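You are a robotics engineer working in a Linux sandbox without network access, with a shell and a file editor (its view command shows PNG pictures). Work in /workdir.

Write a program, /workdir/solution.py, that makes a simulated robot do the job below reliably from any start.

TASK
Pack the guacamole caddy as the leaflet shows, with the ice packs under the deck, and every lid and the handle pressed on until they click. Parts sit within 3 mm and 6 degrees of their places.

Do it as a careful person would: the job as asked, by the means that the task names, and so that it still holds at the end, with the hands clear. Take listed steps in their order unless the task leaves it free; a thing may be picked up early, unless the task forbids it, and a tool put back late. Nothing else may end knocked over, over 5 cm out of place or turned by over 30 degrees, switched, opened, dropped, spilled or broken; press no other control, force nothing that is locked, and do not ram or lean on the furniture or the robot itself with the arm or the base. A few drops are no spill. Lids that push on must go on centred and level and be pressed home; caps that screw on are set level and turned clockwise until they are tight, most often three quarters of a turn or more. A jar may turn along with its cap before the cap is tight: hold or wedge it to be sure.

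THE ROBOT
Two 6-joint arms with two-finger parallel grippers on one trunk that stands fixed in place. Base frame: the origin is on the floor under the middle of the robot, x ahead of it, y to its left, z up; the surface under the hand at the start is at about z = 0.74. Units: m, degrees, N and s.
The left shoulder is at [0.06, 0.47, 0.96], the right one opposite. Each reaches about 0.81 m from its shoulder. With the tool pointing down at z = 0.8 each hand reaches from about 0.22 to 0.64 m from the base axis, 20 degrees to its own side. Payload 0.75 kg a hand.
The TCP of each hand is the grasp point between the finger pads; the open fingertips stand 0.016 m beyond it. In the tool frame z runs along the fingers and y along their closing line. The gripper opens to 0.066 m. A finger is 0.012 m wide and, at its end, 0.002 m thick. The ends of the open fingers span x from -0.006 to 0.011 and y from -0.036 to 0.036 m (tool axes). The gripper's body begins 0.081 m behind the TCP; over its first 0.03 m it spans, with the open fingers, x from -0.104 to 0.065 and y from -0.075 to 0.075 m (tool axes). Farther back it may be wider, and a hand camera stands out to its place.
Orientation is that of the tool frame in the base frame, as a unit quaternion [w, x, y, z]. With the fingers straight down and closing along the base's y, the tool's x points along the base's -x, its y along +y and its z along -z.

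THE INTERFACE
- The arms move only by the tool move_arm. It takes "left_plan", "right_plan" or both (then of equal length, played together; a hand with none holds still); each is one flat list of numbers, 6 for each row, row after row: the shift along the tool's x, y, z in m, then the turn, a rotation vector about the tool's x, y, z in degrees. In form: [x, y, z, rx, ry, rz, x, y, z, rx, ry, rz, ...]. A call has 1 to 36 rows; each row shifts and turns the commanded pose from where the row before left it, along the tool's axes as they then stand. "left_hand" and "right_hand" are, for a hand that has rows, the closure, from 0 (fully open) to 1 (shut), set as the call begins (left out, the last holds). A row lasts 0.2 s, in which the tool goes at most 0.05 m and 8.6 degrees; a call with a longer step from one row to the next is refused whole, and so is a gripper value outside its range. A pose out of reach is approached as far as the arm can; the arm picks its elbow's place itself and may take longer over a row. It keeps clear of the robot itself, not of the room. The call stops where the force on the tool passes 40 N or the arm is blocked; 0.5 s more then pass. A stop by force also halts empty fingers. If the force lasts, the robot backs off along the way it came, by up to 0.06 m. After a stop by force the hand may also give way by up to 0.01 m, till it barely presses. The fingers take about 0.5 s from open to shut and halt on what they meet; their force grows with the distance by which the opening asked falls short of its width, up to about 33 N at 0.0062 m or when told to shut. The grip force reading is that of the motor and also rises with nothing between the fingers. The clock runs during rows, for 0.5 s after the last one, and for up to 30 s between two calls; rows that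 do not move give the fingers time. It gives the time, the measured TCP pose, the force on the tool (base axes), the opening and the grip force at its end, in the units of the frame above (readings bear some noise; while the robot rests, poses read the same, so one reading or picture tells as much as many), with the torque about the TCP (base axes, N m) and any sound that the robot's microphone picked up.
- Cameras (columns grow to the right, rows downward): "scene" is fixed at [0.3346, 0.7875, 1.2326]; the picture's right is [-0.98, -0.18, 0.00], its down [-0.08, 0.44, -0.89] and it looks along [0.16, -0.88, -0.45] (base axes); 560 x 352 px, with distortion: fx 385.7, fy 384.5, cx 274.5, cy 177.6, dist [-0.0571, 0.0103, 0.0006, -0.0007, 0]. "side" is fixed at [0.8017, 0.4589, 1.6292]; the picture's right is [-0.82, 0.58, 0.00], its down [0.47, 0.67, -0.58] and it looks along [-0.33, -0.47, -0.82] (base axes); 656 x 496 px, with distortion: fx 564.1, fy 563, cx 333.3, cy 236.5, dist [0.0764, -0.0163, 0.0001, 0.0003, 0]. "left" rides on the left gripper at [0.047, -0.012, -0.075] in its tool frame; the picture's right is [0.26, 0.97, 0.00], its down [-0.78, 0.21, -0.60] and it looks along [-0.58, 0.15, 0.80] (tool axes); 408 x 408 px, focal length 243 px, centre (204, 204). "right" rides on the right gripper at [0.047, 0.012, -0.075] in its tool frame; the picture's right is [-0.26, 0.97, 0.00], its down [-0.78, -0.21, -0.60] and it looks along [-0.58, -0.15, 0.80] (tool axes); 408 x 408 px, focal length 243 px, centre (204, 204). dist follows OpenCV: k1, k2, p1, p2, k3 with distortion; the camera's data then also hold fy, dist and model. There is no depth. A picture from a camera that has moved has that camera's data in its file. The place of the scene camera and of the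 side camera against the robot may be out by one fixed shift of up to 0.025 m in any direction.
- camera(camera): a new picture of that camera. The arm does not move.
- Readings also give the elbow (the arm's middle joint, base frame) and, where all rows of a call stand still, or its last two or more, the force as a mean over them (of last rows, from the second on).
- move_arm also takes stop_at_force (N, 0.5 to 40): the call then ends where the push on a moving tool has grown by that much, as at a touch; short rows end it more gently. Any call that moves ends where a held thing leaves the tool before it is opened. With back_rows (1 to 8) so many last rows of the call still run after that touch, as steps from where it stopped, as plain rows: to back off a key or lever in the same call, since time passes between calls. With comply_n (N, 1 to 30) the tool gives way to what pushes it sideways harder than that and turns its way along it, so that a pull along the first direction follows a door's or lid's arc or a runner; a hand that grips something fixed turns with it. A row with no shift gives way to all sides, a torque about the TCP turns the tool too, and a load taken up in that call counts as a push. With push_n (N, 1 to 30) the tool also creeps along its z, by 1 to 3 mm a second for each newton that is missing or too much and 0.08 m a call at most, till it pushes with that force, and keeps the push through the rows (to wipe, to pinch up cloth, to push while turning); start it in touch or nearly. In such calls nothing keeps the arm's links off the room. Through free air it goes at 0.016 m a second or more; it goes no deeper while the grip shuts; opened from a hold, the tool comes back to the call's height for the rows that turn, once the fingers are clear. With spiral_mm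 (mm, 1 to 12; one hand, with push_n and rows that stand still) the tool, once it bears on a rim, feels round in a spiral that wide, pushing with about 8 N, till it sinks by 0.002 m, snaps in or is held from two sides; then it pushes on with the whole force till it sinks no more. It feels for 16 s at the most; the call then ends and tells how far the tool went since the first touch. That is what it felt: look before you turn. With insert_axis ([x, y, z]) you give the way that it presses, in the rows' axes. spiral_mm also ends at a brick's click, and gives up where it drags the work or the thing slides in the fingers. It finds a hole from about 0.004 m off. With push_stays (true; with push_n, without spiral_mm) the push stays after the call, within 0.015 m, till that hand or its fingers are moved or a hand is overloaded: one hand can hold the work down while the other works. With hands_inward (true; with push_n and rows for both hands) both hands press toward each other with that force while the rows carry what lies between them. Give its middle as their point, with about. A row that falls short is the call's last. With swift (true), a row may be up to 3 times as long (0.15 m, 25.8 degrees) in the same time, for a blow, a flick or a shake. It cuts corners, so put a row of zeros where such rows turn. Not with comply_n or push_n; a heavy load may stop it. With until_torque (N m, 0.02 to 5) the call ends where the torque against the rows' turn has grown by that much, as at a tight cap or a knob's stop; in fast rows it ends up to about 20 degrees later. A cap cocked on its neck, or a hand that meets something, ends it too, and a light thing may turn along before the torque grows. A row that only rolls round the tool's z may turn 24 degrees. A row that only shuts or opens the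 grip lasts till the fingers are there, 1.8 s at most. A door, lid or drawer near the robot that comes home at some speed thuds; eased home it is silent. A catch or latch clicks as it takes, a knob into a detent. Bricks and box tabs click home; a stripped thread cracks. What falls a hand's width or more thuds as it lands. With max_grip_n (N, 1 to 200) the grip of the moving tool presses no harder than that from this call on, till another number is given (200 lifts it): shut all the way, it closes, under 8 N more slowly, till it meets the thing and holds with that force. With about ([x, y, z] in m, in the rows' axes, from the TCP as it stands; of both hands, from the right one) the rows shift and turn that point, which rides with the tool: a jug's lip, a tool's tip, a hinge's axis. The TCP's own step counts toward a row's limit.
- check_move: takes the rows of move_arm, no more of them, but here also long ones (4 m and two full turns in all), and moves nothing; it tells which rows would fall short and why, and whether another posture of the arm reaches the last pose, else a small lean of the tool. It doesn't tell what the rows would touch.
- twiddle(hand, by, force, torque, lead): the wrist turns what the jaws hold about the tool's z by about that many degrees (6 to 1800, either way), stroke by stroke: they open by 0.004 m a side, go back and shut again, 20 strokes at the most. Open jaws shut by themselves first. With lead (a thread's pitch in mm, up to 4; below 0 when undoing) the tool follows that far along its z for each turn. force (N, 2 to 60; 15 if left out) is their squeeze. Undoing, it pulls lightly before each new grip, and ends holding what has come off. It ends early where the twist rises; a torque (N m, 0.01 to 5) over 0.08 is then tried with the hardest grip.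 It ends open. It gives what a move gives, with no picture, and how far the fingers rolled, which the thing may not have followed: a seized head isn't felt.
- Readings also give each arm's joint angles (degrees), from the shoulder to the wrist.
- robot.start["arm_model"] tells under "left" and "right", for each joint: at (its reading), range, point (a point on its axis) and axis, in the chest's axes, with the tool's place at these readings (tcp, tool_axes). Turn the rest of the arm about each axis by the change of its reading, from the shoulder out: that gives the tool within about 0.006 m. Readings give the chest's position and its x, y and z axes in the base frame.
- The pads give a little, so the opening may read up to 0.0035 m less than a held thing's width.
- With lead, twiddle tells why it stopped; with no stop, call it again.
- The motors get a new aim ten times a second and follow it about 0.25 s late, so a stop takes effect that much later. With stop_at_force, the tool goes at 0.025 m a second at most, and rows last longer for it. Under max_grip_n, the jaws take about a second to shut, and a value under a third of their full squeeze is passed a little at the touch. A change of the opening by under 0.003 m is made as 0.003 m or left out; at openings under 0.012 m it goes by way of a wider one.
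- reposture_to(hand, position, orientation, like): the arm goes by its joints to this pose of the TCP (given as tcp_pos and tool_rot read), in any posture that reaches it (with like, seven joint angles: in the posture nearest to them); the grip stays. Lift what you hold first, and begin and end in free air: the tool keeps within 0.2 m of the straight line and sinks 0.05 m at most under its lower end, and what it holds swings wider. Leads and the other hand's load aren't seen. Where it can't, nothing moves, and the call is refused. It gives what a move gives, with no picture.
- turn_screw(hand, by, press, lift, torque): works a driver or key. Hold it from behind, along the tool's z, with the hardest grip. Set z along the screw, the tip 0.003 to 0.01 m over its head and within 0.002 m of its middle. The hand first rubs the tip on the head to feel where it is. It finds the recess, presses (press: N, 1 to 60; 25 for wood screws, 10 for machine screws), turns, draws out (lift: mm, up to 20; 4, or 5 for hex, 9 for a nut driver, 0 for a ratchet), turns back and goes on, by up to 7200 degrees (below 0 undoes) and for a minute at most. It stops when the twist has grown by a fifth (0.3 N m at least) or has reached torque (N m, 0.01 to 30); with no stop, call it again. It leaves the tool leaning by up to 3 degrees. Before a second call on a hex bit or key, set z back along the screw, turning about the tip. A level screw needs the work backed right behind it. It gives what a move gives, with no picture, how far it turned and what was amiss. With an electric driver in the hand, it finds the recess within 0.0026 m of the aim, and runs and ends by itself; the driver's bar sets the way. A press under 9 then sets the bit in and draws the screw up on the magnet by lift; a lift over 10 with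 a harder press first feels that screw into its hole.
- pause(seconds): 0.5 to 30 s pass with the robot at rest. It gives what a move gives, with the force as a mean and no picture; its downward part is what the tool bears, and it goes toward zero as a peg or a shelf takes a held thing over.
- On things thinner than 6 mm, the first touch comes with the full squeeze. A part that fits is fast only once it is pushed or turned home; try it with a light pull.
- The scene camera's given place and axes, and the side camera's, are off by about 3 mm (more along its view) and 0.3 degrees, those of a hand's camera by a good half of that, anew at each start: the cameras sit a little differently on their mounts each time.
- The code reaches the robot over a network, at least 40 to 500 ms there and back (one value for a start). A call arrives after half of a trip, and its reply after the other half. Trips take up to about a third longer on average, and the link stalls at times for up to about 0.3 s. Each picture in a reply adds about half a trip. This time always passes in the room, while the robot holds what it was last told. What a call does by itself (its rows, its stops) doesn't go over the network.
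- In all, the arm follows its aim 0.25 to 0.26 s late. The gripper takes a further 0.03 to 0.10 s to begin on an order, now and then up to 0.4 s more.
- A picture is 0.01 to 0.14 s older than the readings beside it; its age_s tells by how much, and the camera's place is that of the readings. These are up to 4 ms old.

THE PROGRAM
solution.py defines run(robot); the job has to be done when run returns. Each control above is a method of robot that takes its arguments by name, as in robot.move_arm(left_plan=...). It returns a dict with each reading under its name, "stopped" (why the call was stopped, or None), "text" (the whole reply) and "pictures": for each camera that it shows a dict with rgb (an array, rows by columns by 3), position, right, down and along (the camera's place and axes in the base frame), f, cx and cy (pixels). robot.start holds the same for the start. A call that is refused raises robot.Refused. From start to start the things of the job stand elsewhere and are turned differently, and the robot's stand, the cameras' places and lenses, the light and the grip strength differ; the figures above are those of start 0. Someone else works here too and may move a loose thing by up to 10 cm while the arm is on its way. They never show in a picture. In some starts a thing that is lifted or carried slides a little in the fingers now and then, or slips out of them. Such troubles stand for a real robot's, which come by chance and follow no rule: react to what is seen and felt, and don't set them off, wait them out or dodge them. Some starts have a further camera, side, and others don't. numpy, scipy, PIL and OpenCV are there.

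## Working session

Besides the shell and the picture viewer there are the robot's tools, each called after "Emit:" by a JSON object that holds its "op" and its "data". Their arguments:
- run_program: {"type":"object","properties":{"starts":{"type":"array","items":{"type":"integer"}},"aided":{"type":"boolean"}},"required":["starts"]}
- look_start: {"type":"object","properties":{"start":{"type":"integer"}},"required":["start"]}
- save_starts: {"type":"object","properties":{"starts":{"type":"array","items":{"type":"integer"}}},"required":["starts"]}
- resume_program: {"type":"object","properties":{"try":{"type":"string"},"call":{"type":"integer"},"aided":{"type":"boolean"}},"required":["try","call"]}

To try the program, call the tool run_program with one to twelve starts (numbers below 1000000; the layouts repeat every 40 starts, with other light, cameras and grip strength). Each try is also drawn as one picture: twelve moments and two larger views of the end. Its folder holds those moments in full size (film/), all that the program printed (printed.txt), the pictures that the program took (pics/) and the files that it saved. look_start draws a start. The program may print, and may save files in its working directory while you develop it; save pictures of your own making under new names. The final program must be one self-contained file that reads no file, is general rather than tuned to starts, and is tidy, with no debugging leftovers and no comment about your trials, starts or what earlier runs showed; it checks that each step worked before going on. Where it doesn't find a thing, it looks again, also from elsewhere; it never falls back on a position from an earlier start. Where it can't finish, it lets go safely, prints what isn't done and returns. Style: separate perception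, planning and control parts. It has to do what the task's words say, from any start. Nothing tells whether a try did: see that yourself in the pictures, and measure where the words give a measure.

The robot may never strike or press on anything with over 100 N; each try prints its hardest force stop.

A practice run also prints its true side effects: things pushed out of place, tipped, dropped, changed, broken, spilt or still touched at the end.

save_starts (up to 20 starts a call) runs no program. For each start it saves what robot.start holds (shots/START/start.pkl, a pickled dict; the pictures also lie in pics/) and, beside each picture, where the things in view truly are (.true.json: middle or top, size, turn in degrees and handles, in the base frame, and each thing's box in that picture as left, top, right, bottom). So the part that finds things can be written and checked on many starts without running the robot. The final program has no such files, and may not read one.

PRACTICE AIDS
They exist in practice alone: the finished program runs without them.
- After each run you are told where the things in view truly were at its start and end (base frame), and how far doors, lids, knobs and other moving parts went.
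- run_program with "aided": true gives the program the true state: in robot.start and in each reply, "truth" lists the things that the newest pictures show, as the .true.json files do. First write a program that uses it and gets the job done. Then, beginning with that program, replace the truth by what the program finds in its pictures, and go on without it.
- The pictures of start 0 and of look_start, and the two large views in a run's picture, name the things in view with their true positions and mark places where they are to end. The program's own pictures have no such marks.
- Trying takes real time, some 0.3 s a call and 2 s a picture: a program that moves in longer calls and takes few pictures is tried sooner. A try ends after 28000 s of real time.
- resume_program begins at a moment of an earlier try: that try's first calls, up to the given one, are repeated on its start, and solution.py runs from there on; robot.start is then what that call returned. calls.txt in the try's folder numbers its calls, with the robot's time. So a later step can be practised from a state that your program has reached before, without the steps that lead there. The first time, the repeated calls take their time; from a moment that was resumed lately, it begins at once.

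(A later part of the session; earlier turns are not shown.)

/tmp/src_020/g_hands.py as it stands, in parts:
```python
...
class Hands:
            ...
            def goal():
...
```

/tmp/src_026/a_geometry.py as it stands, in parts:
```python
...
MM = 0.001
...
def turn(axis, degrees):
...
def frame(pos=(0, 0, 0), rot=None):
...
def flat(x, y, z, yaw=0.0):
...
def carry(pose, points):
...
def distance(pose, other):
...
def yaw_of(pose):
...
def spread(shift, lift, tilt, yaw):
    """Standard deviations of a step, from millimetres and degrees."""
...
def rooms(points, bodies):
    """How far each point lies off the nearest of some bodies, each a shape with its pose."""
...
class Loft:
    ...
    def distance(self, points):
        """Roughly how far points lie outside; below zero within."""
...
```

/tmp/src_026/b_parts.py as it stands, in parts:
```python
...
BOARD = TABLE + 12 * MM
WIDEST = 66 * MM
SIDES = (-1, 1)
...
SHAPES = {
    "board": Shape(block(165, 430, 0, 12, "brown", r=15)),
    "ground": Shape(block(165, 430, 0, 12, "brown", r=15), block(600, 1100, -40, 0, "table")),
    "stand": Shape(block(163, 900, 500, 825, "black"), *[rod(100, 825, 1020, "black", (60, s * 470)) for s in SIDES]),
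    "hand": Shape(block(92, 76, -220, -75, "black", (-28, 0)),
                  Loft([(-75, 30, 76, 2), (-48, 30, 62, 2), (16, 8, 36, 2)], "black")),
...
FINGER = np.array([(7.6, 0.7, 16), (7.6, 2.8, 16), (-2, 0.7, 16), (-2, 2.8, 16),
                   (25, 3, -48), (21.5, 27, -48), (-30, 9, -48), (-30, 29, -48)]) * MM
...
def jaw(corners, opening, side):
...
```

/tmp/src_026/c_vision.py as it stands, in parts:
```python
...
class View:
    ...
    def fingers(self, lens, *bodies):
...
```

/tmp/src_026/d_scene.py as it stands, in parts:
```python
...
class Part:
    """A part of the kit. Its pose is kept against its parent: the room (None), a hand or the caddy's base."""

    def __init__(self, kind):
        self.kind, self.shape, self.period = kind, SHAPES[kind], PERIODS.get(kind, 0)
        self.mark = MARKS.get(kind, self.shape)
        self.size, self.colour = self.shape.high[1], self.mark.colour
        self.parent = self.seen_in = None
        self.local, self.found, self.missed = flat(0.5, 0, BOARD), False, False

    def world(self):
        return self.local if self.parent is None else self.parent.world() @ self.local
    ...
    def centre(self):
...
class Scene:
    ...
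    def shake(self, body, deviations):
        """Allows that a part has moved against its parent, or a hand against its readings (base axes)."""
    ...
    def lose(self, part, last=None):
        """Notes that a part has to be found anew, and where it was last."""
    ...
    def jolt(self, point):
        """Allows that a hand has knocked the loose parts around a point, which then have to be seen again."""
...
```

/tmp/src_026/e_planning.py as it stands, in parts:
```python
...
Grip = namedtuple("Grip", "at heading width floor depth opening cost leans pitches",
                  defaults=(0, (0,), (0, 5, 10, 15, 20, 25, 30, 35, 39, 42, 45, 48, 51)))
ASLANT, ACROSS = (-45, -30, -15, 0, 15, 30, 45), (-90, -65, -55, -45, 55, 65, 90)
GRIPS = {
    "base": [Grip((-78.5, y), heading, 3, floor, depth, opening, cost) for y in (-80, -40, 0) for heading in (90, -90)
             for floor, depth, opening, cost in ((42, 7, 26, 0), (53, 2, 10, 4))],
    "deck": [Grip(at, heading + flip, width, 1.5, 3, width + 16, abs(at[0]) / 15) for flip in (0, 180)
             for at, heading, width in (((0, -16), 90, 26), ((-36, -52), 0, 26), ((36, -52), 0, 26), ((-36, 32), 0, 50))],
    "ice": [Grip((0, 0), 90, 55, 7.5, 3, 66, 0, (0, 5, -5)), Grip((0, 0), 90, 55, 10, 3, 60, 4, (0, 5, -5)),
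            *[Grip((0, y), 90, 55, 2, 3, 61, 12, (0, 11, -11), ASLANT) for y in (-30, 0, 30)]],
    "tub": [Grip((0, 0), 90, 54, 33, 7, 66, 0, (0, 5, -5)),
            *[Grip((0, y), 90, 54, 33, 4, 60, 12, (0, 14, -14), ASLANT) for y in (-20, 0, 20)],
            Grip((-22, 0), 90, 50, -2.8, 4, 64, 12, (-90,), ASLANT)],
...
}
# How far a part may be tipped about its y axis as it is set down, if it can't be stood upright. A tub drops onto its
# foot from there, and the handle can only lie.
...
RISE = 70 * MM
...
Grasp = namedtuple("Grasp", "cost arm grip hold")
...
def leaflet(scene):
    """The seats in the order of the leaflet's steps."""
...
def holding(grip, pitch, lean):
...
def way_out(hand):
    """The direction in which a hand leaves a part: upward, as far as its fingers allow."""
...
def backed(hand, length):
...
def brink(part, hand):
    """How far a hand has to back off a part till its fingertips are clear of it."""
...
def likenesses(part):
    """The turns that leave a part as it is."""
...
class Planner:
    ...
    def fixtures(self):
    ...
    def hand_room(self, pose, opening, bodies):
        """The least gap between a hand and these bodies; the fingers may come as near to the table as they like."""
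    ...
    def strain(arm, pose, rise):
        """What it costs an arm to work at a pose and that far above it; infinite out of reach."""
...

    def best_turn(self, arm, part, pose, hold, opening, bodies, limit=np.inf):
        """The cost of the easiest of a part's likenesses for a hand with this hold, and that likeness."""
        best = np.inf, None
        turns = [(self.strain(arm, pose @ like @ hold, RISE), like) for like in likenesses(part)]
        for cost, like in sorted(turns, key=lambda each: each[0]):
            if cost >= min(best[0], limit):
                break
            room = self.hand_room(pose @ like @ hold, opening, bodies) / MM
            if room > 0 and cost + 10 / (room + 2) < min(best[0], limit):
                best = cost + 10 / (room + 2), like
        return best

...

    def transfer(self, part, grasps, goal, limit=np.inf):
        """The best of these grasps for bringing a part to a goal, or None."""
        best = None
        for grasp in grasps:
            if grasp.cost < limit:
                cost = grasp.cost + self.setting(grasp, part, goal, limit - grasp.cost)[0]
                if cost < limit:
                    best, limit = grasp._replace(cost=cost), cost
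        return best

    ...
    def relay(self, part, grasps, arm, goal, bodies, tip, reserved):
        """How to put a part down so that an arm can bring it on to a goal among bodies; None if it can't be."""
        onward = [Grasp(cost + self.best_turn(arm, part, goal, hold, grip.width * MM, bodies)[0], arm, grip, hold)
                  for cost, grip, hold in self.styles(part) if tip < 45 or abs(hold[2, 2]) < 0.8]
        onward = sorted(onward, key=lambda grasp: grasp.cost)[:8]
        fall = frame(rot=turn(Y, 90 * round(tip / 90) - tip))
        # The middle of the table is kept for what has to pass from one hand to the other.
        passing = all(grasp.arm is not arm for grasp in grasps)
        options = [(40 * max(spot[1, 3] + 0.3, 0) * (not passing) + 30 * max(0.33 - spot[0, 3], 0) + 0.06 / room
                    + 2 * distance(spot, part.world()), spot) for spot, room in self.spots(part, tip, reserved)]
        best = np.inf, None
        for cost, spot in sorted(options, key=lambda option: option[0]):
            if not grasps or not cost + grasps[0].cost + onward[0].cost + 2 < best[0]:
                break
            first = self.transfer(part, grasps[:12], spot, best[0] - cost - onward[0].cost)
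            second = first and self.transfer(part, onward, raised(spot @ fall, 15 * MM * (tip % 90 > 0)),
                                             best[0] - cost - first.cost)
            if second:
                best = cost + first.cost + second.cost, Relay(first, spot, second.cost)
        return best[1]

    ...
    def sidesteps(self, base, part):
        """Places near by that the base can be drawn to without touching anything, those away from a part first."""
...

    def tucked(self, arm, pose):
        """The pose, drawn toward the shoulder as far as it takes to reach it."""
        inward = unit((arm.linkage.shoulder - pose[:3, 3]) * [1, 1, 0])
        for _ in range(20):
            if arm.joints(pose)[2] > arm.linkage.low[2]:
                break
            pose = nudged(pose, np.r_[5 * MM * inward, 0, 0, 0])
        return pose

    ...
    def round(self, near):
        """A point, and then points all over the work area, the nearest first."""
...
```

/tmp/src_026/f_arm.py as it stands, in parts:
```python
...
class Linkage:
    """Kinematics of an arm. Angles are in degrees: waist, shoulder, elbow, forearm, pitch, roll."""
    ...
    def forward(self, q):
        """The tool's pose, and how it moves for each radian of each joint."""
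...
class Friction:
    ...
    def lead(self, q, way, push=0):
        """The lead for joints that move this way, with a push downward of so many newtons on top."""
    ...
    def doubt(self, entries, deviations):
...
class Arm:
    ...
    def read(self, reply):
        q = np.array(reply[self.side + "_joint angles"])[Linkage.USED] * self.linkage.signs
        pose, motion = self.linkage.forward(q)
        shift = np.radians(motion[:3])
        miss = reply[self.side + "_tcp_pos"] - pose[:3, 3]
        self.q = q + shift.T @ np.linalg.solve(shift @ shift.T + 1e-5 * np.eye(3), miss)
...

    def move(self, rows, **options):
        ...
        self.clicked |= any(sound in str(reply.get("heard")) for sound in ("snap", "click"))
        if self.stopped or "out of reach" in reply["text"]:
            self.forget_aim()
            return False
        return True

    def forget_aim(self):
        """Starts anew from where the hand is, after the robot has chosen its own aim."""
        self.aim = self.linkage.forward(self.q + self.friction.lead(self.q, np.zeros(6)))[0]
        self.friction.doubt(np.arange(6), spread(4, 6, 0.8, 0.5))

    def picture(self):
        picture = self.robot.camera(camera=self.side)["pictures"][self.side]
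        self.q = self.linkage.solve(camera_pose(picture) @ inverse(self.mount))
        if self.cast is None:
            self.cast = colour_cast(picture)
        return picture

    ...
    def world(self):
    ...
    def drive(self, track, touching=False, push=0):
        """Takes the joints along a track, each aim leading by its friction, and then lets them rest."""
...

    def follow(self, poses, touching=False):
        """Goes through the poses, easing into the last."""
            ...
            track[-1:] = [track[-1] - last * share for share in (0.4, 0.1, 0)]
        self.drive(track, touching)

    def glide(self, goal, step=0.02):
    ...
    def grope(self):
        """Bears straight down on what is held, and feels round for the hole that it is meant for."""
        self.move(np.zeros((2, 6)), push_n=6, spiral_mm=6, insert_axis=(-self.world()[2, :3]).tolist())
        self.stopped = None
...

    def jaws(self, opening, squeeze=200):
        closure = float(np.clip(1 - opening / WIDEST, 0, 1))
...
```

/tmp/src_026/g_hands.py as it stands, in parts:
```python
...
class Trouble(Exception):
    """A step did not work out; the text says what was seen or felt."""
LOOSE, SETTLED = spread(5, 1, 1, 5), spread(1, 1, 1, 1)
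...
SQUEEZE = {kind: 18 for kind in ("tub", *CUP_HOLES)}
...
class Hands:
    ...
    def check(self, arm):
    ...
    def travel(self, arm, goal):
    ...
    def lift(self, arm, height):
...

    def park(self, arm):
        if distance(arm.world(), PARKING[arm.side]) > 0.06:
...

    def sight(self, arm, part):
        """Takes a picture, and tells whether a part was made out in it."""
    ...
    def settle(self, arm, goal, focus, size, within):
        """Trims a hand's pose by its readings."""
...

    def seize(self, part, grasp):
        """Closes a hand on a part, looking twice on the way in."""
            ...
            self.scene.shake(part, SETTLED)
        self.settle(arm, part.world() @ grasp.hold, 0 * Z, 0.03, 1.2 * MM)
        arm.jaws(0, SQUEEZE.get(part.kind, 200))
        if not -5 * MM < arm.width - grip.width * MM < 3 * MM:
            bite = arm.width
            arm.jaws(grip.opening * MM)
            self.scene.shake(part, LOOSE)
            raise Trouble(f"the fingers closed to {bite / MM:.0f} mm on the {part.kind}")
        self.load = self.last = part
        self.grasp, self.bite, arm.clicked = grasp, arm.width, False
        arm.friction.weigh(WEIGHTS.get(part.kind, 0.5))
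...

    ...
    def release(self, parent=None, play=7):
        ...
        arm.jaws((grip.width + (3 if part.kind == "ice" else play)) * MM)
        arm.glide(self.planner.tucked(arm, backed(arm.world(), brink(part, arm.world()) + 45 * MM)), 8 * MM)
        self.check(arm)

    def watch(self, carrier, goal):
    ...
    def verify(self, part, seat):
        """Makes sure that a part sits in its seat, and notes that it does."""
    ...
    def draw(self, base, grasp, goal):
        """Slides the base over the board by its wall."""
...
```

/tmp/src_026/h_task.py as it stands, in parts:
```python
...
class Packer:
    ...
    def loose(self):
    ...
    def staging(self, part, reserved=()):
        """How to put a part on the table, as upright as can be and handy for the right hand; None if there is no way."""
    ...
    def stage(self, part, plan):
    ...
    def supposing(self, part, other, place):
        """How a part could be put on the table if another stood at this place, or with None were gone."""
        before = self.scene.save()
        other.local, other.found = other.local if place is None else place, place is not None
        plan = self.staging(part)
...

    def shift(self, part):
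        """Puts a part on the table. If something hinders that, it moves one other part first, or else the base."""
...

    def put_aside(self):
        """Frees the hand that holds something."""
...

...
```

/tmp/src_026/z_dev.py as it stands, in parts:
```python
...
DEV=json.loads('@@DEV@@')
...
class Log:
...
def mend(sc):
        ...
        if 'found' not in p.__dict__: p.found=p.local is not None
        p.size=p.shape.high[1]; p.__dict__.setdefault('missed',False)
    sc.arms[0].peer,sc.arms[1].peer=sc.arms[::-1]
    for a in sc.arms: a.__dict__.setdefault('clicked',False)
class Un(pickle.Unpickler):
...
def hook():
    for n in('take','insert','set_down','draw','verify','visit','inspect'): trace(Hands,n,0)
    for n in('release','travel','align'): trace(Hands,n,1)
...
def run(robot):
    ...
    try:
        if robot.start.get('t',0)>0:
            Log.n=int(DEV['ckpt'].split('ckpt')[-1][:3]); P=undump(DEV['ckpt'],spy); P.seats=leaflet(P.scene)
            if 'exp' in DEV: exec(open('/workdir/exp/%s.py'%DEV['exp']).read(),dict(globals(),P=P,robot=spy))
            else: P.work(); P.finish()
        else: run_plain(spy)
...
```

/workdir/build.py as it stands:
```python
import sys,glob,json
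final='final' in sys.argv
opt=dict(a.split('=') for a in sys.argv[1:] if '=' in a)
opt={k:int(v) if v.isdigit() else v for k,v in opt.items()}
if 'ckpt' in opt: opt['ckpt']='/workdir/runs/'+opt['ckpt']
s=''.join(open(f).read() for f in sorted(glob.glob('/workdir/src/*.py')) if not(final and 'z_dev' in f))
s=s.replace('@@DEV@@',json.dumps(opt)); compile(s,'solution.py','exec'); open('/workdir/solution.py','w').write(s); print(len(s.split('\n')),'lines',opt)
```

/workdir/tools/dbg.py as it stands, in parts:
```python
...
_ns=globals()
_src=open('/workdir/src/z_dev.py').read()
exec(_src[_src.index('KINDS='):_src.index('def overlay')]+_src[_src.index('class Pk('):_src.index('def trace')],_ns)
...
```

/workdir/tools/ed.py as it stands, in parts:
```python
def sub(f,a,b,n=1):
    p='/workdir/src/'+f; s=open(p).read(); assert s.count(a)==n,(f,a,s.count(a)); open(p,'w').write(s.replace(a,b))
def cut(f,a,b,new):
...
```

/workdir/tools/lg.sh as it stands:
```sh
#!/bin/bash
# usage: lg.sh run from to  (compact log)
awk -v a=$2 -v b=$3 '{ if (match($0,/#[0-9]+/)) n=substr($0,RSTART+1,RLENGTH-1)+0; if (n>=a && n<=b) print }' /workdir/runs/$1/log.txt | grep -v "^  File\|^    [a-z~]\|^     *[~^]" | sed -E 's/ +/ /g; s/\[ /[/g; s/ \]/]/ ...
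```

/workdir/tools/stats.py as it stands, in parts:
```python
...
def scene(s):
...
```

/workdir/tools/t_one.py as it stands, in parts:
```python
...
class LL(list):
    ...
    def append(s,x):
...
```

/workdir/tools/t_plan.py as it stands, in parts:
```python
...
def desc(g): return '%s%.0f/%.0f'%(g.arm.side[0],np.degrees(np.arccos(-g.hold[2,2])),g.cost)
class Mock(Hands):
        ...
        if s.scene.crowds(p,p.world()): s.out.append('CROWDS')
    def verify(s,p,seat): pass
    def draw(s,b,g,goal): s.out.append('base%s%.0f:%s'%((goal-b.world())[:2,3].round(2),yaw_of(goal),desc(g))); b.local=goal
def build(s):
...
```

```bash
cd /workdir/tools && cat > x.py <<'EOF'
from ed import *
D,E,F,G,H,ZD='d_scene.py','e_planning.py','f_arm.py','g_hands.py','h_task.py','z_dev.py'
# arm
sub(F,'''        q = np.array(reply[self.side + "_joint angles"])[Linkage.USED] * self.linkage.signs
''','''        self.angles = list(reply[self.side + "_joint angles"])
        q = np.array(self.angles)[Linkage.USED] * self.linkage.signs
''')
cut(F,"        if self.stopped or \"out of reach\"","    def picture(self",'''        if self.stopped or "out of reach" in reply["text"]:
            self.anchor()
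            return False
        return True

    def anchor(self):
        """Commands the pose that the hand is in, after the robot has chosen an aim of its own."""
        self.aim = self.linkage.forward(self.q + self.friction.lead(self.q, np.zeros(6)))[0]
        self.friction.doubt(np.arange(6), spread(3, 4, 0.6, 0.4))
        quaternion = np.roll(Rotation.from_matrix(self.aim[:3, :3]).as_quat(), 1)
        with suppress(self.robot.Refused):
            self.read(self.robot.reposture_to(hand=self.side, position=self.aim[:3, 3].tolist(),
                                              orientation=quaternion.tolist(), like=self.angles))

''')
cut(F,"        self.move(np.zeros((2, 6)), push_n=6","    def jaws(self",'''        if self.move(np.zeros((2, 6)), push_n=6, spiral_mm=6, insert_axis=(-self.world()[2, :3]).tolist()):
            self.anchor()
        self.stopped = None

''')
sub(F,"def follow(self, poses, touching=False):","def follow(self, poses, touching=False, push=0):")
sub(F,"        self.drive(track, touching)\n","        self.drive(track, touching, push)\n")
# scene
sub(D,'''        self.parent = self.seen_in = None
''','''        self.parent, self.seen_in, self.fumbles = None, None, []
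''')
sub(D,'''    """A part of the kit. Its pose is kept against its parent: the room (None), a hand or the caddy's base."""''',
'''    """A part of the kit. Its pose is kept against its parent: the room (None), a hand or the caddy's base.

    It is missed while pictures cast doubt on that pose. fumbles are the holds on it that have just failed."""''')
# planner
sub(E,'''            *[Grip((0, y), 90, 55, 2, 3, 61, 12, (0, 11, -11), ASLANT) for y in (-30, 0, 30)]],''',
'''            *[Grip((0, y), 90, 55, 2, 3, 61, 12, (0, 8, -8), ASLANT) for y in (-30, 0, 30)]],''')
sub(E,'''            *[Grip((0, y), 90, 54, 33, 4, 60, 12, (0, 14, -14), ASLANT) for y in (-20, 0, 20)],''',
'''            *[Grip((0, y), 90, 54, 34, 5, 62, 12, (0, 7, -7), ASLANT) for y in (-20, 0, 20)],''')
sub(E,'''# How far a part may be tipped''','''# Shut fingers on top of a flat part, to slide it.
TOUCHES = {"ice": [Grip((0, 0), heading, 0, 18, 0, 0, 0, (0, 15, -15), (0, 15, 30)) for heading in (0, 90)]}
# How far a part may be tipped''')
cut(E,"    def best_turn(self","    def transfer(self",'''    def bite_room(self, pose, width, opening, bodies):
        """The least gap between these bodies and the fingertips, as they close from an opening to a width."""
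        tips = [jaw(FINGER[:4], each, side) for each in np.arange(width, opening + MM, 3 * MM) for side in SIDES]
        return self.room(carry(pose, np.concatenate(tips)), bodies)

    def best_turn(self, arm, part, pose, hold, widths, bodies, limit=np.inf, margin=0):
        """The cost of the easiest of a part's likenesses for a hand with this hold, and that likeness."""
        best = np.inf, None
        turns = [(self.strain(arm, pose @ like @ hold, RISE), like) for like in likenesses(part)]
        for cost, like in sorted(turns, key=lambda each: each[0]):
            if cost >= min(best[0], limit):
                break
            room = self.hand_room(pose @ like @ hold, widths[1] * MM, bodies) / MM
            cost += 10 / (max(room, 0) + 2) + 3 * sum(np.allclose(like @ hold, each) for each in part.fumbles)
            if (room > margin and cost < min(best[0], limit)
                    and self.bite_room(pose @ like @ hold, *np.multiply(widths, MM), bodies) > 0):
                best = cost, like
        return best

    @staticmethod
    def styles(part, grips=GRIPS):
        """The ways to hold a part, each with its cost."""
        return [(grip.cost + abs(pitch) / 12 + abs(lean) / 15, grip, holding(grip, pitch, lean))
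                for grip in grips.get(part.kind, []) for pitch in grip.pitches for lean in grip.leans]

    def grasps(self, part, arms, grips=GRIPS):
        """All the ways in which these arms can take a part, the easiest first. After a fumble they need more room."""
        bodies, found, margin = self.scene.bodies(part), [], 1.5 * len(part.fumbles)
        for arm, (cost, grip, hold) in product(arms, self.styles(part, grips)):
            extra, like = self.best_turn(arm, part, part.world(), hold, (grip.width, grip.opening), bodies, margin=margin)
            if like is not None:
                found.append(Grasp(cost + extra, arm, grip, like @ hold))
        return sorted(found, key=lambda grasp: grasp.cost)

    def setting(self, grasp, part, goal, limit=np.inf):
        """The cost of setting a part down at a goal, and the likeness of the goal to aim for."""
        widths = grasp.grip.width, grasp.grip.width + 2
        return self.best_turn(grasp.arm, part, goal, grasp.hold, widths, self.scene.bodies(part), limit)

''')
sub(E,"self.best_turn(arm, part, goal, hold, grip.width * MM, bodies)[0], arm, grip, hold)","self.best_turn(arm, part, goal, hold, [grip.width] * 2, bodies)[0], arm, grip, hold)")
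sub(E,'''    def tucked(self''','''    def slides(self, part):
        """Places near by where a flat part would lie with more room round it than now, the roomiest first."""
        shape, bodies = part.shape, self.scene.bodies(part) + self.fixtures()
        lowest = carry(part.world(), shape.points)[:, 2].min()
        start, top = flat(*part.centre()[:2], lowest, yaw_of(part.world())), shape.hull[shape.hull[:, 2] > 0.7 * shape.high[2]]
        poses = [frame(turn(Z, bearing) @ X * length) @ start for length in (0.015, 0.03) for bearing in range(0, 360, 30)]
        gaps = np.array([np.minimum(rooms(carry(pose, top), bodies), 25 * MM) for pose in [start, *poses]])
        return [poses[index] for index in np.argsort(-gaps[1:].mean(1))[:8] if gaps[1 + index].min() > max(gaps[0].min(), 0)]

    def tucked(self''')
# hands
cut(G,"        self.settle(arm, part.world() @ grasp.hold, 0 * Z","        self.load = self.last = part",'''        self.settle(arm, part.world() @ grasp.hold, 0 * Z, 0.03, 1.2 * MM)
        short = (arm.world() - part.world() @ grasp.hold)[:3, 3] @ way_out(arm.world())
        if short > 5 * MM:
            self.fumble(part, grasp, f"the fingers met something {short / MM:.0f} mm short of the {part.kind}")
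        arm.jaws(0, SQUEEZE.get(part.kind, 200))
        if not -5 * MM < arm.width - grip.width * MM < 3 * MM:
            self.fumble(part, grasp, f"the fingers closed to {arm.width / MM:.0f} mm on the {part.kind}")
        part.fumbles.clear()
''')
sub(G,'''    def seize(self''','''    def fumble(self, part, grasp, what):
        """Gives up a grasp that has gone wrong."""
        grasp.arm.jaws(grasp.grip.opening * MM)
        self.back_off(grasp.arm, part)
        self.scene.jolt(part.centre())
        part.fumbles.append(grasp.hold)
        raise Trouble(what)

    def seize(self''')
sub(G,'''        arm.glide(self.planner.tucked(arm, backed(arm.world(), brink(part, arm.world()) + 45 * MM)), 8 * MM)
        self.check(arm)
''','''        self.back_off(arm, part)
''')
sub(G,'''    def park(self''','''    def back_off(self, arm, part):
        arm.glide(self.planner.tucked(arm, backed(arm.world(), brink(part, arm.world()) + 45 * MM)), 8 * MM)
        self.check(arm)

    def park(self''')
s=open('/workdir/src/'+G).read().rstrip('\n')+'''

    def slide(self, part, touch, goal):
        """Slides a flat part along with the tips of the shut fingers."""
        arm, step = touch.arm, (goal[:3, 3] - part.centre()) * [1, 1, 0]
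        self.park(arm.peer)
        arm.jaws(WIDEST)
        self.travel(arm, backed(part.world() @ touch.hold, 80 * MM))
        self.sight(arm, part)
        arm.jaws(0)
        start = part.world() @ touch.hold
        arm.glide(start, 8 * MM)
        arm.follow([frame(step * share) @ start for share in np.r_[0, 0, 0:1.2:10j]], push=5)
        self.check(arm)
        self.lift(arm, 70 * MM)
        self.scene.lose(part)
        self.scene.jolt(part.centre())
'''
open('/workdir/src/'+G,'w').write(s)
# task
cut(H,"    def shift(self","    def put_aside(self",'''    def move_neighbour(self, part):
        """Clears away one other part that hinders putting a part on the table; False if there is none such."""
        for other in sorted(self.loose(), key=lambda each: distance(each.world(), part.world())):
            near = distance(other.world(), part.world()) < 0.12 + other.size or other.world()[2, 3] < BOARD - 5 * MM
            if other.found and other is not part and near and (plan := self.supposing(part, other, None)):
                hands = [(SHAPES["hand"], pose @ plan.grasp.hold) for pose in (part.world(), plan.spot)]
                if plan := self.staging(other, [(part.shape, plan.spot), *hands]):
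                    self.stage(other, plan)
                    return True
        return False

    def slide_free(self, part):
        """Slides a flat part to where the fingers get round it; False if that can't be done."""
        touches = self.planner.grasps(part, self.scene.arms, TOUCHES)
        for pose in self.planner.slides(part) if touches else []:
            if (touch := self.planner.transfer(part, touches, pose)) and self.supposing(part, part, pose):
                self.hands.slide(part, touch, pose)
                return True
        return False

    def move_base(self, part):
        """Draws the base away from a part, and puts that on the table; False if that wouldn't help."""
        base = self.scene.base
        grasps = self.planner.grasps(base, [self.right])
        for pose in self.planner.sidesteps(base, part):
            if (grasp := self.planner.transfer(base, grasps, pose)) and self.supposing(part, base, pose):
                self.hands.draw(base, grasp, pose)
                if plan := self.staging(part):
                    self.stage(part, plan)
                return True
        return False

    def shift(self, part):
        """Puts a part on the table, or takes a step toward that."""
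        if plan := self.staging(part):
            self.stage(part, plan)
        elif not (self.slide_free(part) or self.move_neighbour(part) or self.move_base(part)):
            part.fumbles.clear()
            raise Trouble(f"the {part.kind} can't be reached")

''')
sub(H,"other.local, other.found = other.local if place is None else place, place is not None",
"other.parent, other.local, other.found = None, other.world() if place is None else place, place is not None")
sub(ZD,"p.__dict__.setdefault('missed',False)","p.__dict__.setdefault('missed',False); p.__dict__.setdefault('fumbles',[])")
sub(ZD,"for a in sc.arms: a.__dict__.setdefault('clicked',False)","for a in sc.arms: a.__dict__.setdefault('clicked',False)")
sub(ZD,"'verify','visit','inspect')","'verify','visit','inspect','slide')")
EOF
python x.py && cd .. && python build.py && cd tools && python - <<'EOF'
s=open('t_plan.py').read()
s=s.replace("    def verify(s,p,seat)","    def slide(s,p,t,goal): s.out.append('slide%s:%s'%((goal-p.world())[:2,3].round(3),desc(t))); p.local=goal; p.parent=None\n    def verify(s,p,seat)")
open('t_plan.py','w').write(s)
EOF
timeout 550 python t_plan.py 026_start19 026_start14/ckpt020.pkl 026_start14 025_start15 2>&1 | cut -c1-400
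```

```text
2494 lines {}
026_start19 lost [] load None part ('ice', array([ 562.11, -209.39,  766.48]), np.float64(4.878900947070018))
026_start19 6s  slide[-0.01  0.03]:r15/9 ice:r5/9 ice:l0/2>[0.33 0.05] ice:r15/7
026_start14/ckpt020.pkl lost [] load None part None
026_start14/ckpt020.pkl 12s  tub:r17/20>[ 0.33 -0.31] cov:r0/2>[ 0.33 -0.52] base[-0.11 -0.02]20:r0/3 ice:l0/2>[0.33 0.02] ice:r5/6 ice:l5/3>[0.33 0.02] ice:r15/7
026_start14 lost [] load None part None
026_start14 18s  base[ 0.04 -0.03]0:r10/5 tub:r21/6>[ 0.33 -0.31] cov:r0/2>[ 0.33 -0.52] base[-0.16  0.03]30:r10/4 ice:l0/2>[0.33 0.05] ice:r10/7 ice:l5/3>[0.33 0.05] ice:r15/8
025_start15 lost [] load None part ('ice', array([211.6 , -34.68, 745.47]), np.float64(1.2155764045559523))
025_start15 6s  slide[0.03 0.01]:r0/2 ice:r11/8 dec:l15/7>[0.3  0.08] dec:r15/7
```

```bash
cd /workdir/tools && cat > x.py <<'EOF'
from ed import *
G,ZD='g_hands.py','z_dev.py'
sub(G,'''        self.scene.jolt(part.centre())
        part.fumbles''','''        self.scene.shake(part, LOOSE)
        self.scene.jolt(part.centre())
        part.fumbles''')
sub(ZD,'''            Log.n=int(DEV['ckpt']''','''            t,DEV['ckpt'],more=min(DEV['ckpts'],key=lambda c:abs(c[0]-robot.start['t']))
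            Log.n=int(DEV['ckpt']''')
sub(ZD,"P.seats=leaflet(P.scene)\n","P.seats=leaflet(P.scene)\n            if more: DEV['until']=len(P.packed)+more\n")
s=open('../build.py').read()
s=s.replace("if 'ckpt' in opt: opt['ckpt']='/workdir/runs/'+opt['ckpt']","""def ck(c):
    run,n,more=(c.split(':')+['0'])[:3]; t=[float(l.split()[1]) for l in open('runs/%s/calls.txt'%run) if l.split()[0]==n][0]
    return t,'/workdir/runs/%s/ckpt%03d.pkl'%(run,int(n)),int(more)
if 'ckpt' in opt: opt['ckpts']=[ck(c) for c in opt.pop('ckpt').split(',')]""")
open('../build.py','w').write(s)
EOF
python x.py; cd ..; ls runs/026_start14/ckpt* runs/025_start11/ckpt* runs/025_start15/ckpt* runs/025_start20/ckpt* runs/025_start12/ckpt* | sed 's/runs\///; s/.pkl//' | awk -F'/ckpt' '{a[$1]=a[$1]" "$2} END{for(k in a) print k,a[k]}'; for r in 025_start11 025_start15 025_start20 025_start12; do echo $r; grep "TROUBLE" runs/$r/log.txt | head -4; done
```

```text
025_start15  000 016 033 050 062 079 101 119 125 133
026_start14  000 016 020 029 041 050 058 066 077 086 098 106
025_start20  000 022 044 062 073 092 105 119
025_start11  000 016 019 036 047 069 093 111 144 160 183 203 240
025_start12  000 035 046 068 086 098 115 1171 1197 139 156 178 190 213 313 349 372 399 427 459 483 512 537 566 588 622 780
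025_start11
#19 TROUBLE the tub is not where it was
#144 TROUBLE the ice sits 7.6 mm aside, -0.8 mm high and 1 degrees askew
#240 TROUBLE the tub can't be reached
#240 TROUBLE the tub can't be reached
025_start15
#125 TROUBLE the ice is not where it was
#133 TROUBLE the ice can't be reached
#133 TROUBLE the ice can't be reached
#133 TROUBLE the ice can't be reached
025_start20
#105 TROUBLE the ice left the fingers
#119 TROUBLE the ice can't be reached
#119 TROUBLE the ice can't be reached
#119 TROUBLE the ice can't be reached
025_start12
#46 TROUBLE the tub left the fingers
#190 TROUBLE the deck left the fingers
#780 TROUBLE the base has moved
#1171 TROUBLE the handle left the fingers
```

```bash
cd /workdir && grep "^== \|TROUBLE\|FALLEN\|take\|release" runs/025_start11/log.txt | tail -14 | cut -c1-150; python build.py ckpt=026_start19:146:1,025_start15:133:1,025_start20:105:1,026_start14:20:1,025_start11:203:1,025_start12:1171:1 effort=14
```

```text
#183 t440 take deck left(-36, 32)/h0/p35/c11.3
 #200 t486 release
== call 203 t 490.5 packed 2 cpu 100.2
#203 t490 take deck right(0, -16)/h270/p10/c9.0
 #237 t569 release base
== call 240 t 573.5 packed 3 cpu 108.6
#240 TROUBLE the tub can't be reached
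== call 240 t 573.5 packed 3 cpu 109.1
#240 TROUBLE the tub can't be reached
== call 240 t 573.5 packed 3 cpu 109.6
#240 TROUBLE the tub can't be reached
== call 240 t 573.5 packed 3 cpu 110.1
#240 TROUBLE the tub can't be reached
== call 240 t 573.5 packed 3 cpu 110.6
2497 lines {'effort': 14, 'ckpts': [(326.0, '/workdir/runs/026_start19/ckpt146.pkl', 1), (302.9, '/workdir/runs/025_start15/ckpt133.pkl', 1), (261.7, '/workdir/runs/025_start20/ckpt105.pkl', 1), (64.2, '/workdir/runs/026_start14/ckpt020.pkl', 1), (490.8, '/workdir/runs/025_start11/ckpt203.pkl', 1), (1988.6, '/workdir/runs/025_start12/ckpt1171.pkl', 1)]}
```

Emit:
{"op": "resume_program", "data": {"try": "026_start19", "call": 146, "aided": true}}

```text
start 19: the program ran to its end; ended at 903 s after 215 calls; force stops 0; side effects: none; picture: runs/029_start19/film.png
truly, at the start (base frame, m): blue ice pack middle [0.462, 0.309, 0.761], turned -118.0 degrees; blue ice pack middle [0.461, 0.137, 0.761], turned 71.0 degrees; white cup deck middle [0.65, 0.195, 0.765], turned -90.0 degrees; guacamole tub middle [0.434, 0.008, 0.777], turned 88.0 degrees; red tomato cup middle [0.63, -0.305, 0.777], turned -90.0 degrees; purple onion cup middle [0.712, -0.305, 0.777], turned -90.0 degrees; green cilantro cup middle [0.63, -0.39, 0.777], turned -90.0 degrees; yellow corn cup middle [0.712, -0.411, 0.777], turned -31.0 degrees; orange chili shaker middle [0.59, -0.455, 0.8], turned -90.0 degrees; green tub cover middle [0.43, -0.181, 0.764], turned 12.0 degrees; white cup lid middle [0.546, -0.305, 0.764], turned -90.0 degrees; white cup lid middle [0.546, -0.392, 0.764], turned -90.0 degrees; white cup lid middle [0.459, -0.305, 0.764], turned -90.0 degrees; white cup lid middle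 [0.459, -0.411, 0.764], turned -89.0 degrees; carrying handle middle [0.59, -0.508, 0.825], turned 0.0 degrees; long walnut board middle [0.59, -0.1, 0.758], turned -90.0 degrees
truly, at the end (base frame, m): blue ice pack middle [0.462, 0.309, 0.761], turned -118.0 degrees; blue ice pack middle [0.554, -0.205, 0.765], turned -61.0 degrees; white cup deck middle [0.65, 0.195, 0.765], turned -90.0 degrees; guacamole tub middle [0.326, -0.312, 0.765], turned 150.0 degrees; red tomato cup middle [0.63, -0.305, 0.777], turned -90.0 degrees; purple onion cup middle [0.712, -0.305, 0.777], turned -90.0 degrees; green cilantro cup middle [0.63, -0.39, 0.777], turned -90.0 degrees; yellow corn cup middle [0.712, -0.411, 0.777], turned -31.0 degrees; orange chili shaker middle [0.59, -0.455, 0.8], turned -90.0 degrees; green tub cover middle [0.326, -0.49, 0.752], turned -149.0 degrees; white cup lid middle [0.548, -0.31, 0.764], turned -88.0 degrees; white cup lid middle [0.546, -0.392, 0.764], turned -90.0 degrees; white cup lid middle [0.459, -0.305, 0.764], turned -90.0 degrees; white cup lid middle [0.459, -0.411, 0.764], turned -89.0 degrees; carrying handle middle [0.59, -0.508, 0.825], turned 0.0 degrees; teal caddy base middle [0.517, -0.138, 0.78], turned -61.0 degrees
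calls 361 pics 63 t 903.4 real 1091 cpu 157
```

Emit:
{"op": "resume_program", "data": {"try": "025_start20", "call": 105, "aided": true}}

```text
start 20: the program ran to its end; ended at 370 s after 52 calls; force stops 0; side effects: none; picture: runs/030_start20/film.png
truly, at the start (base frame, m): blue ice pack middle [0.472, 0.282, 0.761], turned 95.0 degrees; blue ice pack middle [0.452, 0.127, 0.761], turned -3.0 degrees; white cup deck middle [0.65, 0.195, 0.765], turned -90.0 degrees; guacamole tub middle [0.442, -0.026, 0.777], turned 99.0 degrees; red tomato cup middle [0.63, -0.305, 0.777], turned -90.0 degrees; purple onion cup middle [0.712, -0.305, 0.777], turned -90.0 degrees; green cilantro cup middle [0.63, -0.39, 0.777], turned -90.0 degrees; yellow corn cup middle [0.712, -0.39, 0.777], turned -90.0 degrees; orange chili shaker middle [0.59, -0.455, 0.8], turned -90.0 degrees; green tub cover middle [0.472, -0.178, 0.764], turned 0.0 degrees; white cup lid middle [0.546, -0.305, 0.764], turned -90.0 degrees; white cup lid middle [0.546, -0.392, 0.764], turned -90.0 degrees; white cup lid middle [0.459, -0.305, 0.764], turned -90.0 degrees; white cup lid middle [0.418, -0.433, 0.762], turned 142.0 degrees; carrying handle middle [0.59, -0.508, 0.825], turned 0.0 degrees; teal caddy base middle [0.62, -0.1, 0.78], turned -90.0 degrees
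truly, at the end (base frame, m): blue ice pack middle [0.472, 0.282, 0.761], turned 95.0 degrees; blue ice pack middle [0.549, -0.2, 0.765], turned -63.0 degrees; white cup deck middle [0.65, 0.195, 0.765], turned -90.0 degrees; guacamole tub middle [0.303, -0.309, 0.765], turned 105.0 degrees; red tomato cup middle [0.63, -0.305, 0.777], turned -90.0 degrees; purple onion cup middle [0.712, -0.305, 0.777], turned -90.0 degrees; green cilantro cup middle [0.63, -0.39, 0.777], turned -90.0 degrees; yellow corn cup middle [0.712, -0.39, 0.777], turned -90.0 degrees; orange chili shaker middle [0.59, -0.455, 0.8], turned -90.0 degrees; green tub cover middle [0.303, -0.521, 0.752], turned -150.0 degrees; white cup lid middle [0.546, -0.305, 0.764], turned -90.0 degrees; white cup lid middle [0.546, -0.392, 0.764], turned -90.0 degrees; white cup lid middle [0.459, -0.305, 0.764], turned -90.0 degrees; white cup lid middle [0.418, -0.433, 0.762], turned 142.0 degrees; carrying handle middle [0.59, -0.508, 0.825], turned 0.0 degrees; teal caddy base middle [0.515, -0.131, 0.78], turned -63.0 degrees
calls 157 pics 15 t 369.8 real 292 cpu 18
```

```bash
cd /workdir && for r in 029_start19 030_start20; do echo $r; grep "TROUBLE\|FALLEN\|take\|slide\|inspect\|SINK\|FEEL\|SEATED\|set_down\|shift" runs/$r/log.txt | sed -E 's/ +/ /g' | cut -c1-170; done
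```

```text
029_start19
#148 t329 shift ice
#148 t329 slide ice right(0, 0)/h90/p15/c9.0 [ 547.2 -183.4 752.8]/az-62/p0
#159 t354 inspect ice True
 #165 FALLEN ice 3 True [ 558.9 -208.7 766.3] tilt 0.3 ice:36/0.95 ice:37/0.95 ice:37/0.95 [([0.555, -0.211, 0.765], 0)]
#167 t376 shift ice
#167 t376 slide ice right(0, 0)/h90/p15/c7.4 [ 544.5 -182.7 756.7]/az-61/p0
#178 t400 inspect ice True
 #184 FALLEN ice 3 True [ 559.3 -208.3 765.9] tilt 0.1 ice:30/0.95 ice:38/0.94 ice:36/0.94 [([0.555, -0.21, 0.765], 0)]
#184 t415 shift ice
#184 t415 slide ice right(0, 0)/h90/p15/c7.4 [ 544.3 -182.3 756.9]/az-61/p0
#195 t445 inspect ice True
 #201 FALLEN ice 3 True [ 559.4 -207.8 765.7] tilt 0.2 ice:38/0.95 ice:36/0.95 ice:37/0.95 [([0.555, -0.21, 0.765], 0)]
#201 t460 shift ice
#201 t460 slide ice right(0, 0)/h90/p15/c7.4 [ 544.4 -181.8 756.5]/az-61/p0
#212 t492 inspect ice True
 #218 FALLEN ice 3 True [ 559.9 -207. 765.7] tilt 0.1 ice:37/0.95 ice:38/0.95 ice:36/0.95 [([0.555, -0.209, 0.765], 0)]
#218 t506 shift ice
#218 t506 slide ice right(0, 0)/h90/p15/c8.0 [ 544.9 -181. 756.6]/az-61/p0
#229 t538 inspect ice True
 #235 FALLEN ice 3 True [ 559.2 -206.7 765.8] tilt 0.3 ice:38/0.95 ice:37/0.95 ice:39/0.95 [([0.555, -0.209, 0.765], 0)]
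#235 t553 shift ice
#235 t553 slide ice right(0, 0)/h90/p15/c7.7 [ 544.2 -180.7 756.6]/az-61/p0
#246 t585 inspect ice True
 #252 FALLEN ice 3 True [ 559.2 -206.5 765.6] tilt 0.1 ice:37/0.95 ice:37/0.95 ice:37/0.95 [([0.555, -0.209, 0.765], 0)]
#252 t600 shift ice
#252 t600 slide ice right(0, 0)/h90/p15/c8.1 [ 544.2 -180.5 756.6]/az-61/p0
#263 t632 inspect ice True
 #269 FALLEN ice 3 True [ 558.1 -206.4 765.7] tilt 0.4 ice:36/0.94 ice:38/0.94 ice:40/0.94 [([0.555, -0.208, 0.765], 0)]
#269 t647 shift ice
#269 t647 slide ice right(0, 0)/h90/p15/c8.2 [ 543.1 -180.5 756.3]/az-61/p0
#280 t677 inspect ice True
 #286 FALLEN ice 3 True [ 558.7 -205.6 765.4] tilt 0.2 ice:37/0.95 ice:37/0.95 ice:26/0.95 [([0.554, -0.208, 0.765], 0)]
#286 t692 shift ice
#286 t692 slide ice right(0, 0)/h90/p15/c7.9 [ 543.7 -179.6 756.2]/az-61/p0
#297 t723 inspect ice True
 #303 FALLEN ice 3 True [ 558.3 -205.9 765.3] tilt 0.8 ice:35/0.95 ice:37/0.95 ice:37/0.95 [([0.554, -0.207, 0.765], 0)]
#303 t738 shift ice
#303 t738 slide ice right(0, 0)/h90/p15/c8.5 [ 543.3 -179.9 755.7]/az-61/p0
#314 t770 inspect ice True
 #320 FALLEN ice 3 True [ 558.3 -205.2 765.6] tilt 0.4 ice:38/0.95 ice:36/0.95 ice:38/0.95 [([0.554, -0.207, 0.765], 0)]
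#320 t784 shift ice
#320 t784 slide ice right(0, 0)/h90/p15/c8.2 [ 543.3 -179.2 756.2]/az-61/p0
#331 t814 inspect ice True
 #337 FALLEN ice 3 True [ 558.2 -204.4 765.7] tilt 0.1 ice:39/0.95 ice:38/0.95 ice:34/0.95 [([0.554, -0.206, 0.765], 0)]
#337 t830 shift ice
#337 t830 slide ice right(0, 0)/h90/p15/c7.5 [ 543.2 -178.5 756.6]/az-61/p0
#348 t862 inspect ice True
 #354 FALLEN ice 3 True [ 558. -203.1 765.9] tilt 0.2 ice:37/0.94 ice:38/0.94 ice:38/0.94 [([0.554, -0.205, 0.765], 0)]
#354 t877 shift ice
#354 t877 slide ice right(0, 0)/h90/p0/c7.5 [ 543. -177.2 756.8]/az-61/p0
030_start20
#105 t0 inspect ice True
 #113 FALLEN ice 3 True [436.7 -99. 804.9] tilt 43.3 ice:91/0.92 ice:93/0.91 ice:53/0.91 [([0.439, -0.101, 0.805], 44)]
#113 t276 take ice right(0, 0)/h90/p30/c9.3
#123 t300 set_down [ 330. -190. 740.]/az90/p0
 #128 SINK ice from 1.5 to 2.7 left 1.4
#131 t316 take ice right(0, 0)/h90/p5/c6.0
 #152 SINK ice from 0.5 to 2.4 left 4.8
 #154 FEEL ice left 0.0
SEATED ice [ 1.1 -0.6 -0.9] tilt 1.4 yaw 0.1
```

```bash
cd /workdir && tools/lg.sh 029_start19 146 184 190 | grep -v "travel\|jaws\|visit" | head -40; python -c "
import cv2,numpy as np
ims=[cv2.imread('runs/029_start19/look%03d.jpg'%n) for n in (163,165)]
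cv2.imwrite('/tmp/a.jpg',np.hstack(ims))"; ls runs/029_start19/look1[56]*.jpg
```

```text
 #147 follow moved [-23.1 152.4 15.1] err [-0.6 -0.3 -1.4 -0.2 0.4 0] F [-0.5 -0.6 0.6] w 65.9
 #148 look right bas:411/0.63 dec:91/0.88 ice:72/0.81 red:51/0.79 pur:24/0.80
 err bas[-3 15 1] dec[3 2 0] ice[5 4 1]t5/0 red[5 1 0] pur[6 1 0]
#148 t329 fill seat[553.6 -196.4 756.4]
#148 t329 shift ice
#148 t329 slide ice right(0, 0)/h90/p15/c9.0 [547.2 -183.4 752.8]/az-62/p0
 #150 follow moved [111.1 -25.3 -44.1] err [-0.9 0.3 -0.2 -0.1 0 -0.1] F [-1.9 -1.8 -0.4] w 65.9
 #151 look right bas:208/0.45 ice:85/0.84 red:126/0.80 lid:42/0.59 bas:208/0.45
 err ice[5 4 1]t5/0 red[5 1 0]
 #153 follow moved [3.3 -4.1 -78.2] err [0.5 -0.5 1.2 0.1 -0.1 0] F [-0.7 0.2 0] w 0.0
 #154 follow moved [-15.5 28. -1.9] err [3. -3.7 -0.7 -0.1 0.2 -0.5] F [-2.4 -0.8 0.5] w 0.0
 #155 follow moved [-0.3 1.1 68.8] err [-0.3 1.1 -1.2 0.1 0.2 0.2] F [-2.1 -1.8 -1.1] w 0.0
== call 155 t 347.7 packed 0 cpu 5.4
 #156 follow moved [0.4 0.3 18.9] err [0.4 0.3 -1.1 0 0 0.1] F [-2.4 -1.4 -1.6] w 0.0
 #158 follow moved [-99.2 -1.5 34.5] err [0.8 -0.4 -0.3 -0.1 0 -0.2] F [1.7 1.3 -1.3] w 65.9
 #159 look right bas:407/0.66 dec:84/0.83 red:55/0.76 pur:30/0.87 ice:60/0.91
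 err bas[-3 15 0] dec[3 2 0] red[5 1 0] pur[6 1 0]
#159 t354 inspect ice True
 #160 follow moved [23.8 -76.1 27.5] err [0.4 0.6 -0.2 0 0 0] F [4.2 2.1 0.8] w 65.9
 #161 look right bas:220/0.69 red:79/0.89 gre:92/0.89 yel:55/0.86 lid:78/0.72 lid:40/0.85 ice:62/0.39
 err bas[-3 15 0] red[5 1 0] gre[5 0 0] yel[5 0 0] lid[4 1 0] lid[4 1 0]
 #162 follow moved [-31. -61.9 -44.5] err [0.8 -0.6 2.7 -0.4 -0.5 -0.2] F [1.3 0.2 1.7] w 65.9
 #163 look right bas:253/0.67 dec:88/0.80 red:23/0.93 gre:85/0.85 lid:84/0.83 lid:82/0.80 lid:75/0.87 ice:37/0.95
 err bas[-2 15 0] dec[3 2 0] red[5 1 0] gre[5 0 0] lid[3 1 0] lid[4 1 0] lid[4 1 0]
 #164 follow moved [14.4 102.9 -30.7] err [-1.3 -0.5 -1.6 0 0.7 -0.2] F [-0.4 -0.7 1.1] w 65.9
 #165 look right bas:284/0.62 red:33/0.48 pur:50/0.89 gre:36/0.79 lid:42/0.80 lid:55/0.70 lid:28/0.88 red:33/0.55 ice:45/0.88
 err pur[6 1 0] gre[5 0 0] lid[3 1 0] lid[4 1 0] lid[4 1 0]
 #165 FALLEN ice 3 True [558.9 -208.7 766.3] tilt 0.3 ice:36/0.95 ice:37/0.95 ice:37/0.95 [([0.555, -0.211, 0.765], 0)]
 #166 follow moved [98.1 -114.9 43.5] err [-0.7 -1.4 -0.7 -0.3 0.1 -0.3] F [-0.9 -0.8 0.7] w 65.9
 #167 look right bas:122/0.51 ice:25/0.91 red:129/0.91 pur:90/0.83 gre:127/0.87 yel:33/0.88 lid:37/0.88 lid:34/0.89 sha:31/0.89 han:20/0.71 bas:118/0.48
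 err ice[4 2 1] red[5 1 0] pur[6 1 0] gre[5 0 0] yel[6 0 0] lid[4 1 0] lid[4 1 0] sha[5 0 0] han[5 0 0]
#167 t376 fill seat[554.8 -196.5 756.]
#167 t376 shift ice
#167 t376 slide ice right(0, 0)/h90/p15/c7.4 [544.5 -182.7 756.7]/az-61/p0
 #169 follow moved [4.6 119.9 -40.5] err [-0.7 -0.6 -0.1 0 0.2 -0.2] F [-3.9 -2.4 0] w 65.9
 #170 look right bas:208/0.48 ice:81/0.89 red:125/0.82 lid:35/0.54 bas:207/0.45 lid:35/0.54
 err ice[5 2 1] red[5 1 0]
 #172 follow moved [1.4 -1.1 -80.6] err [0.2 0.3 0.6 0.1 -0.1 0] F [-1.6 -1.4 0.5] w 0.0
 #173 follow moved [-17.2 30.6 0.5] err [1. -0.2 1.1 0.1 0 0.2] F [-2.4 -2.6 -1.6] w 0.0
 #174 follow moved [0.2 1.5 69.2] err [0.2 1.5 -0.8 0.1 0 0.4] F [-0.8 -0.8 -1.4] w 0.0
runs/029_start19/look151.jpg
runs/029_start19/look159.jpg
runs/029_start19/look161.jpg
runs/029_start19/look163.jpg
runs/029_start19/look165.jpg
runs/029_start19/look167.jpg
```

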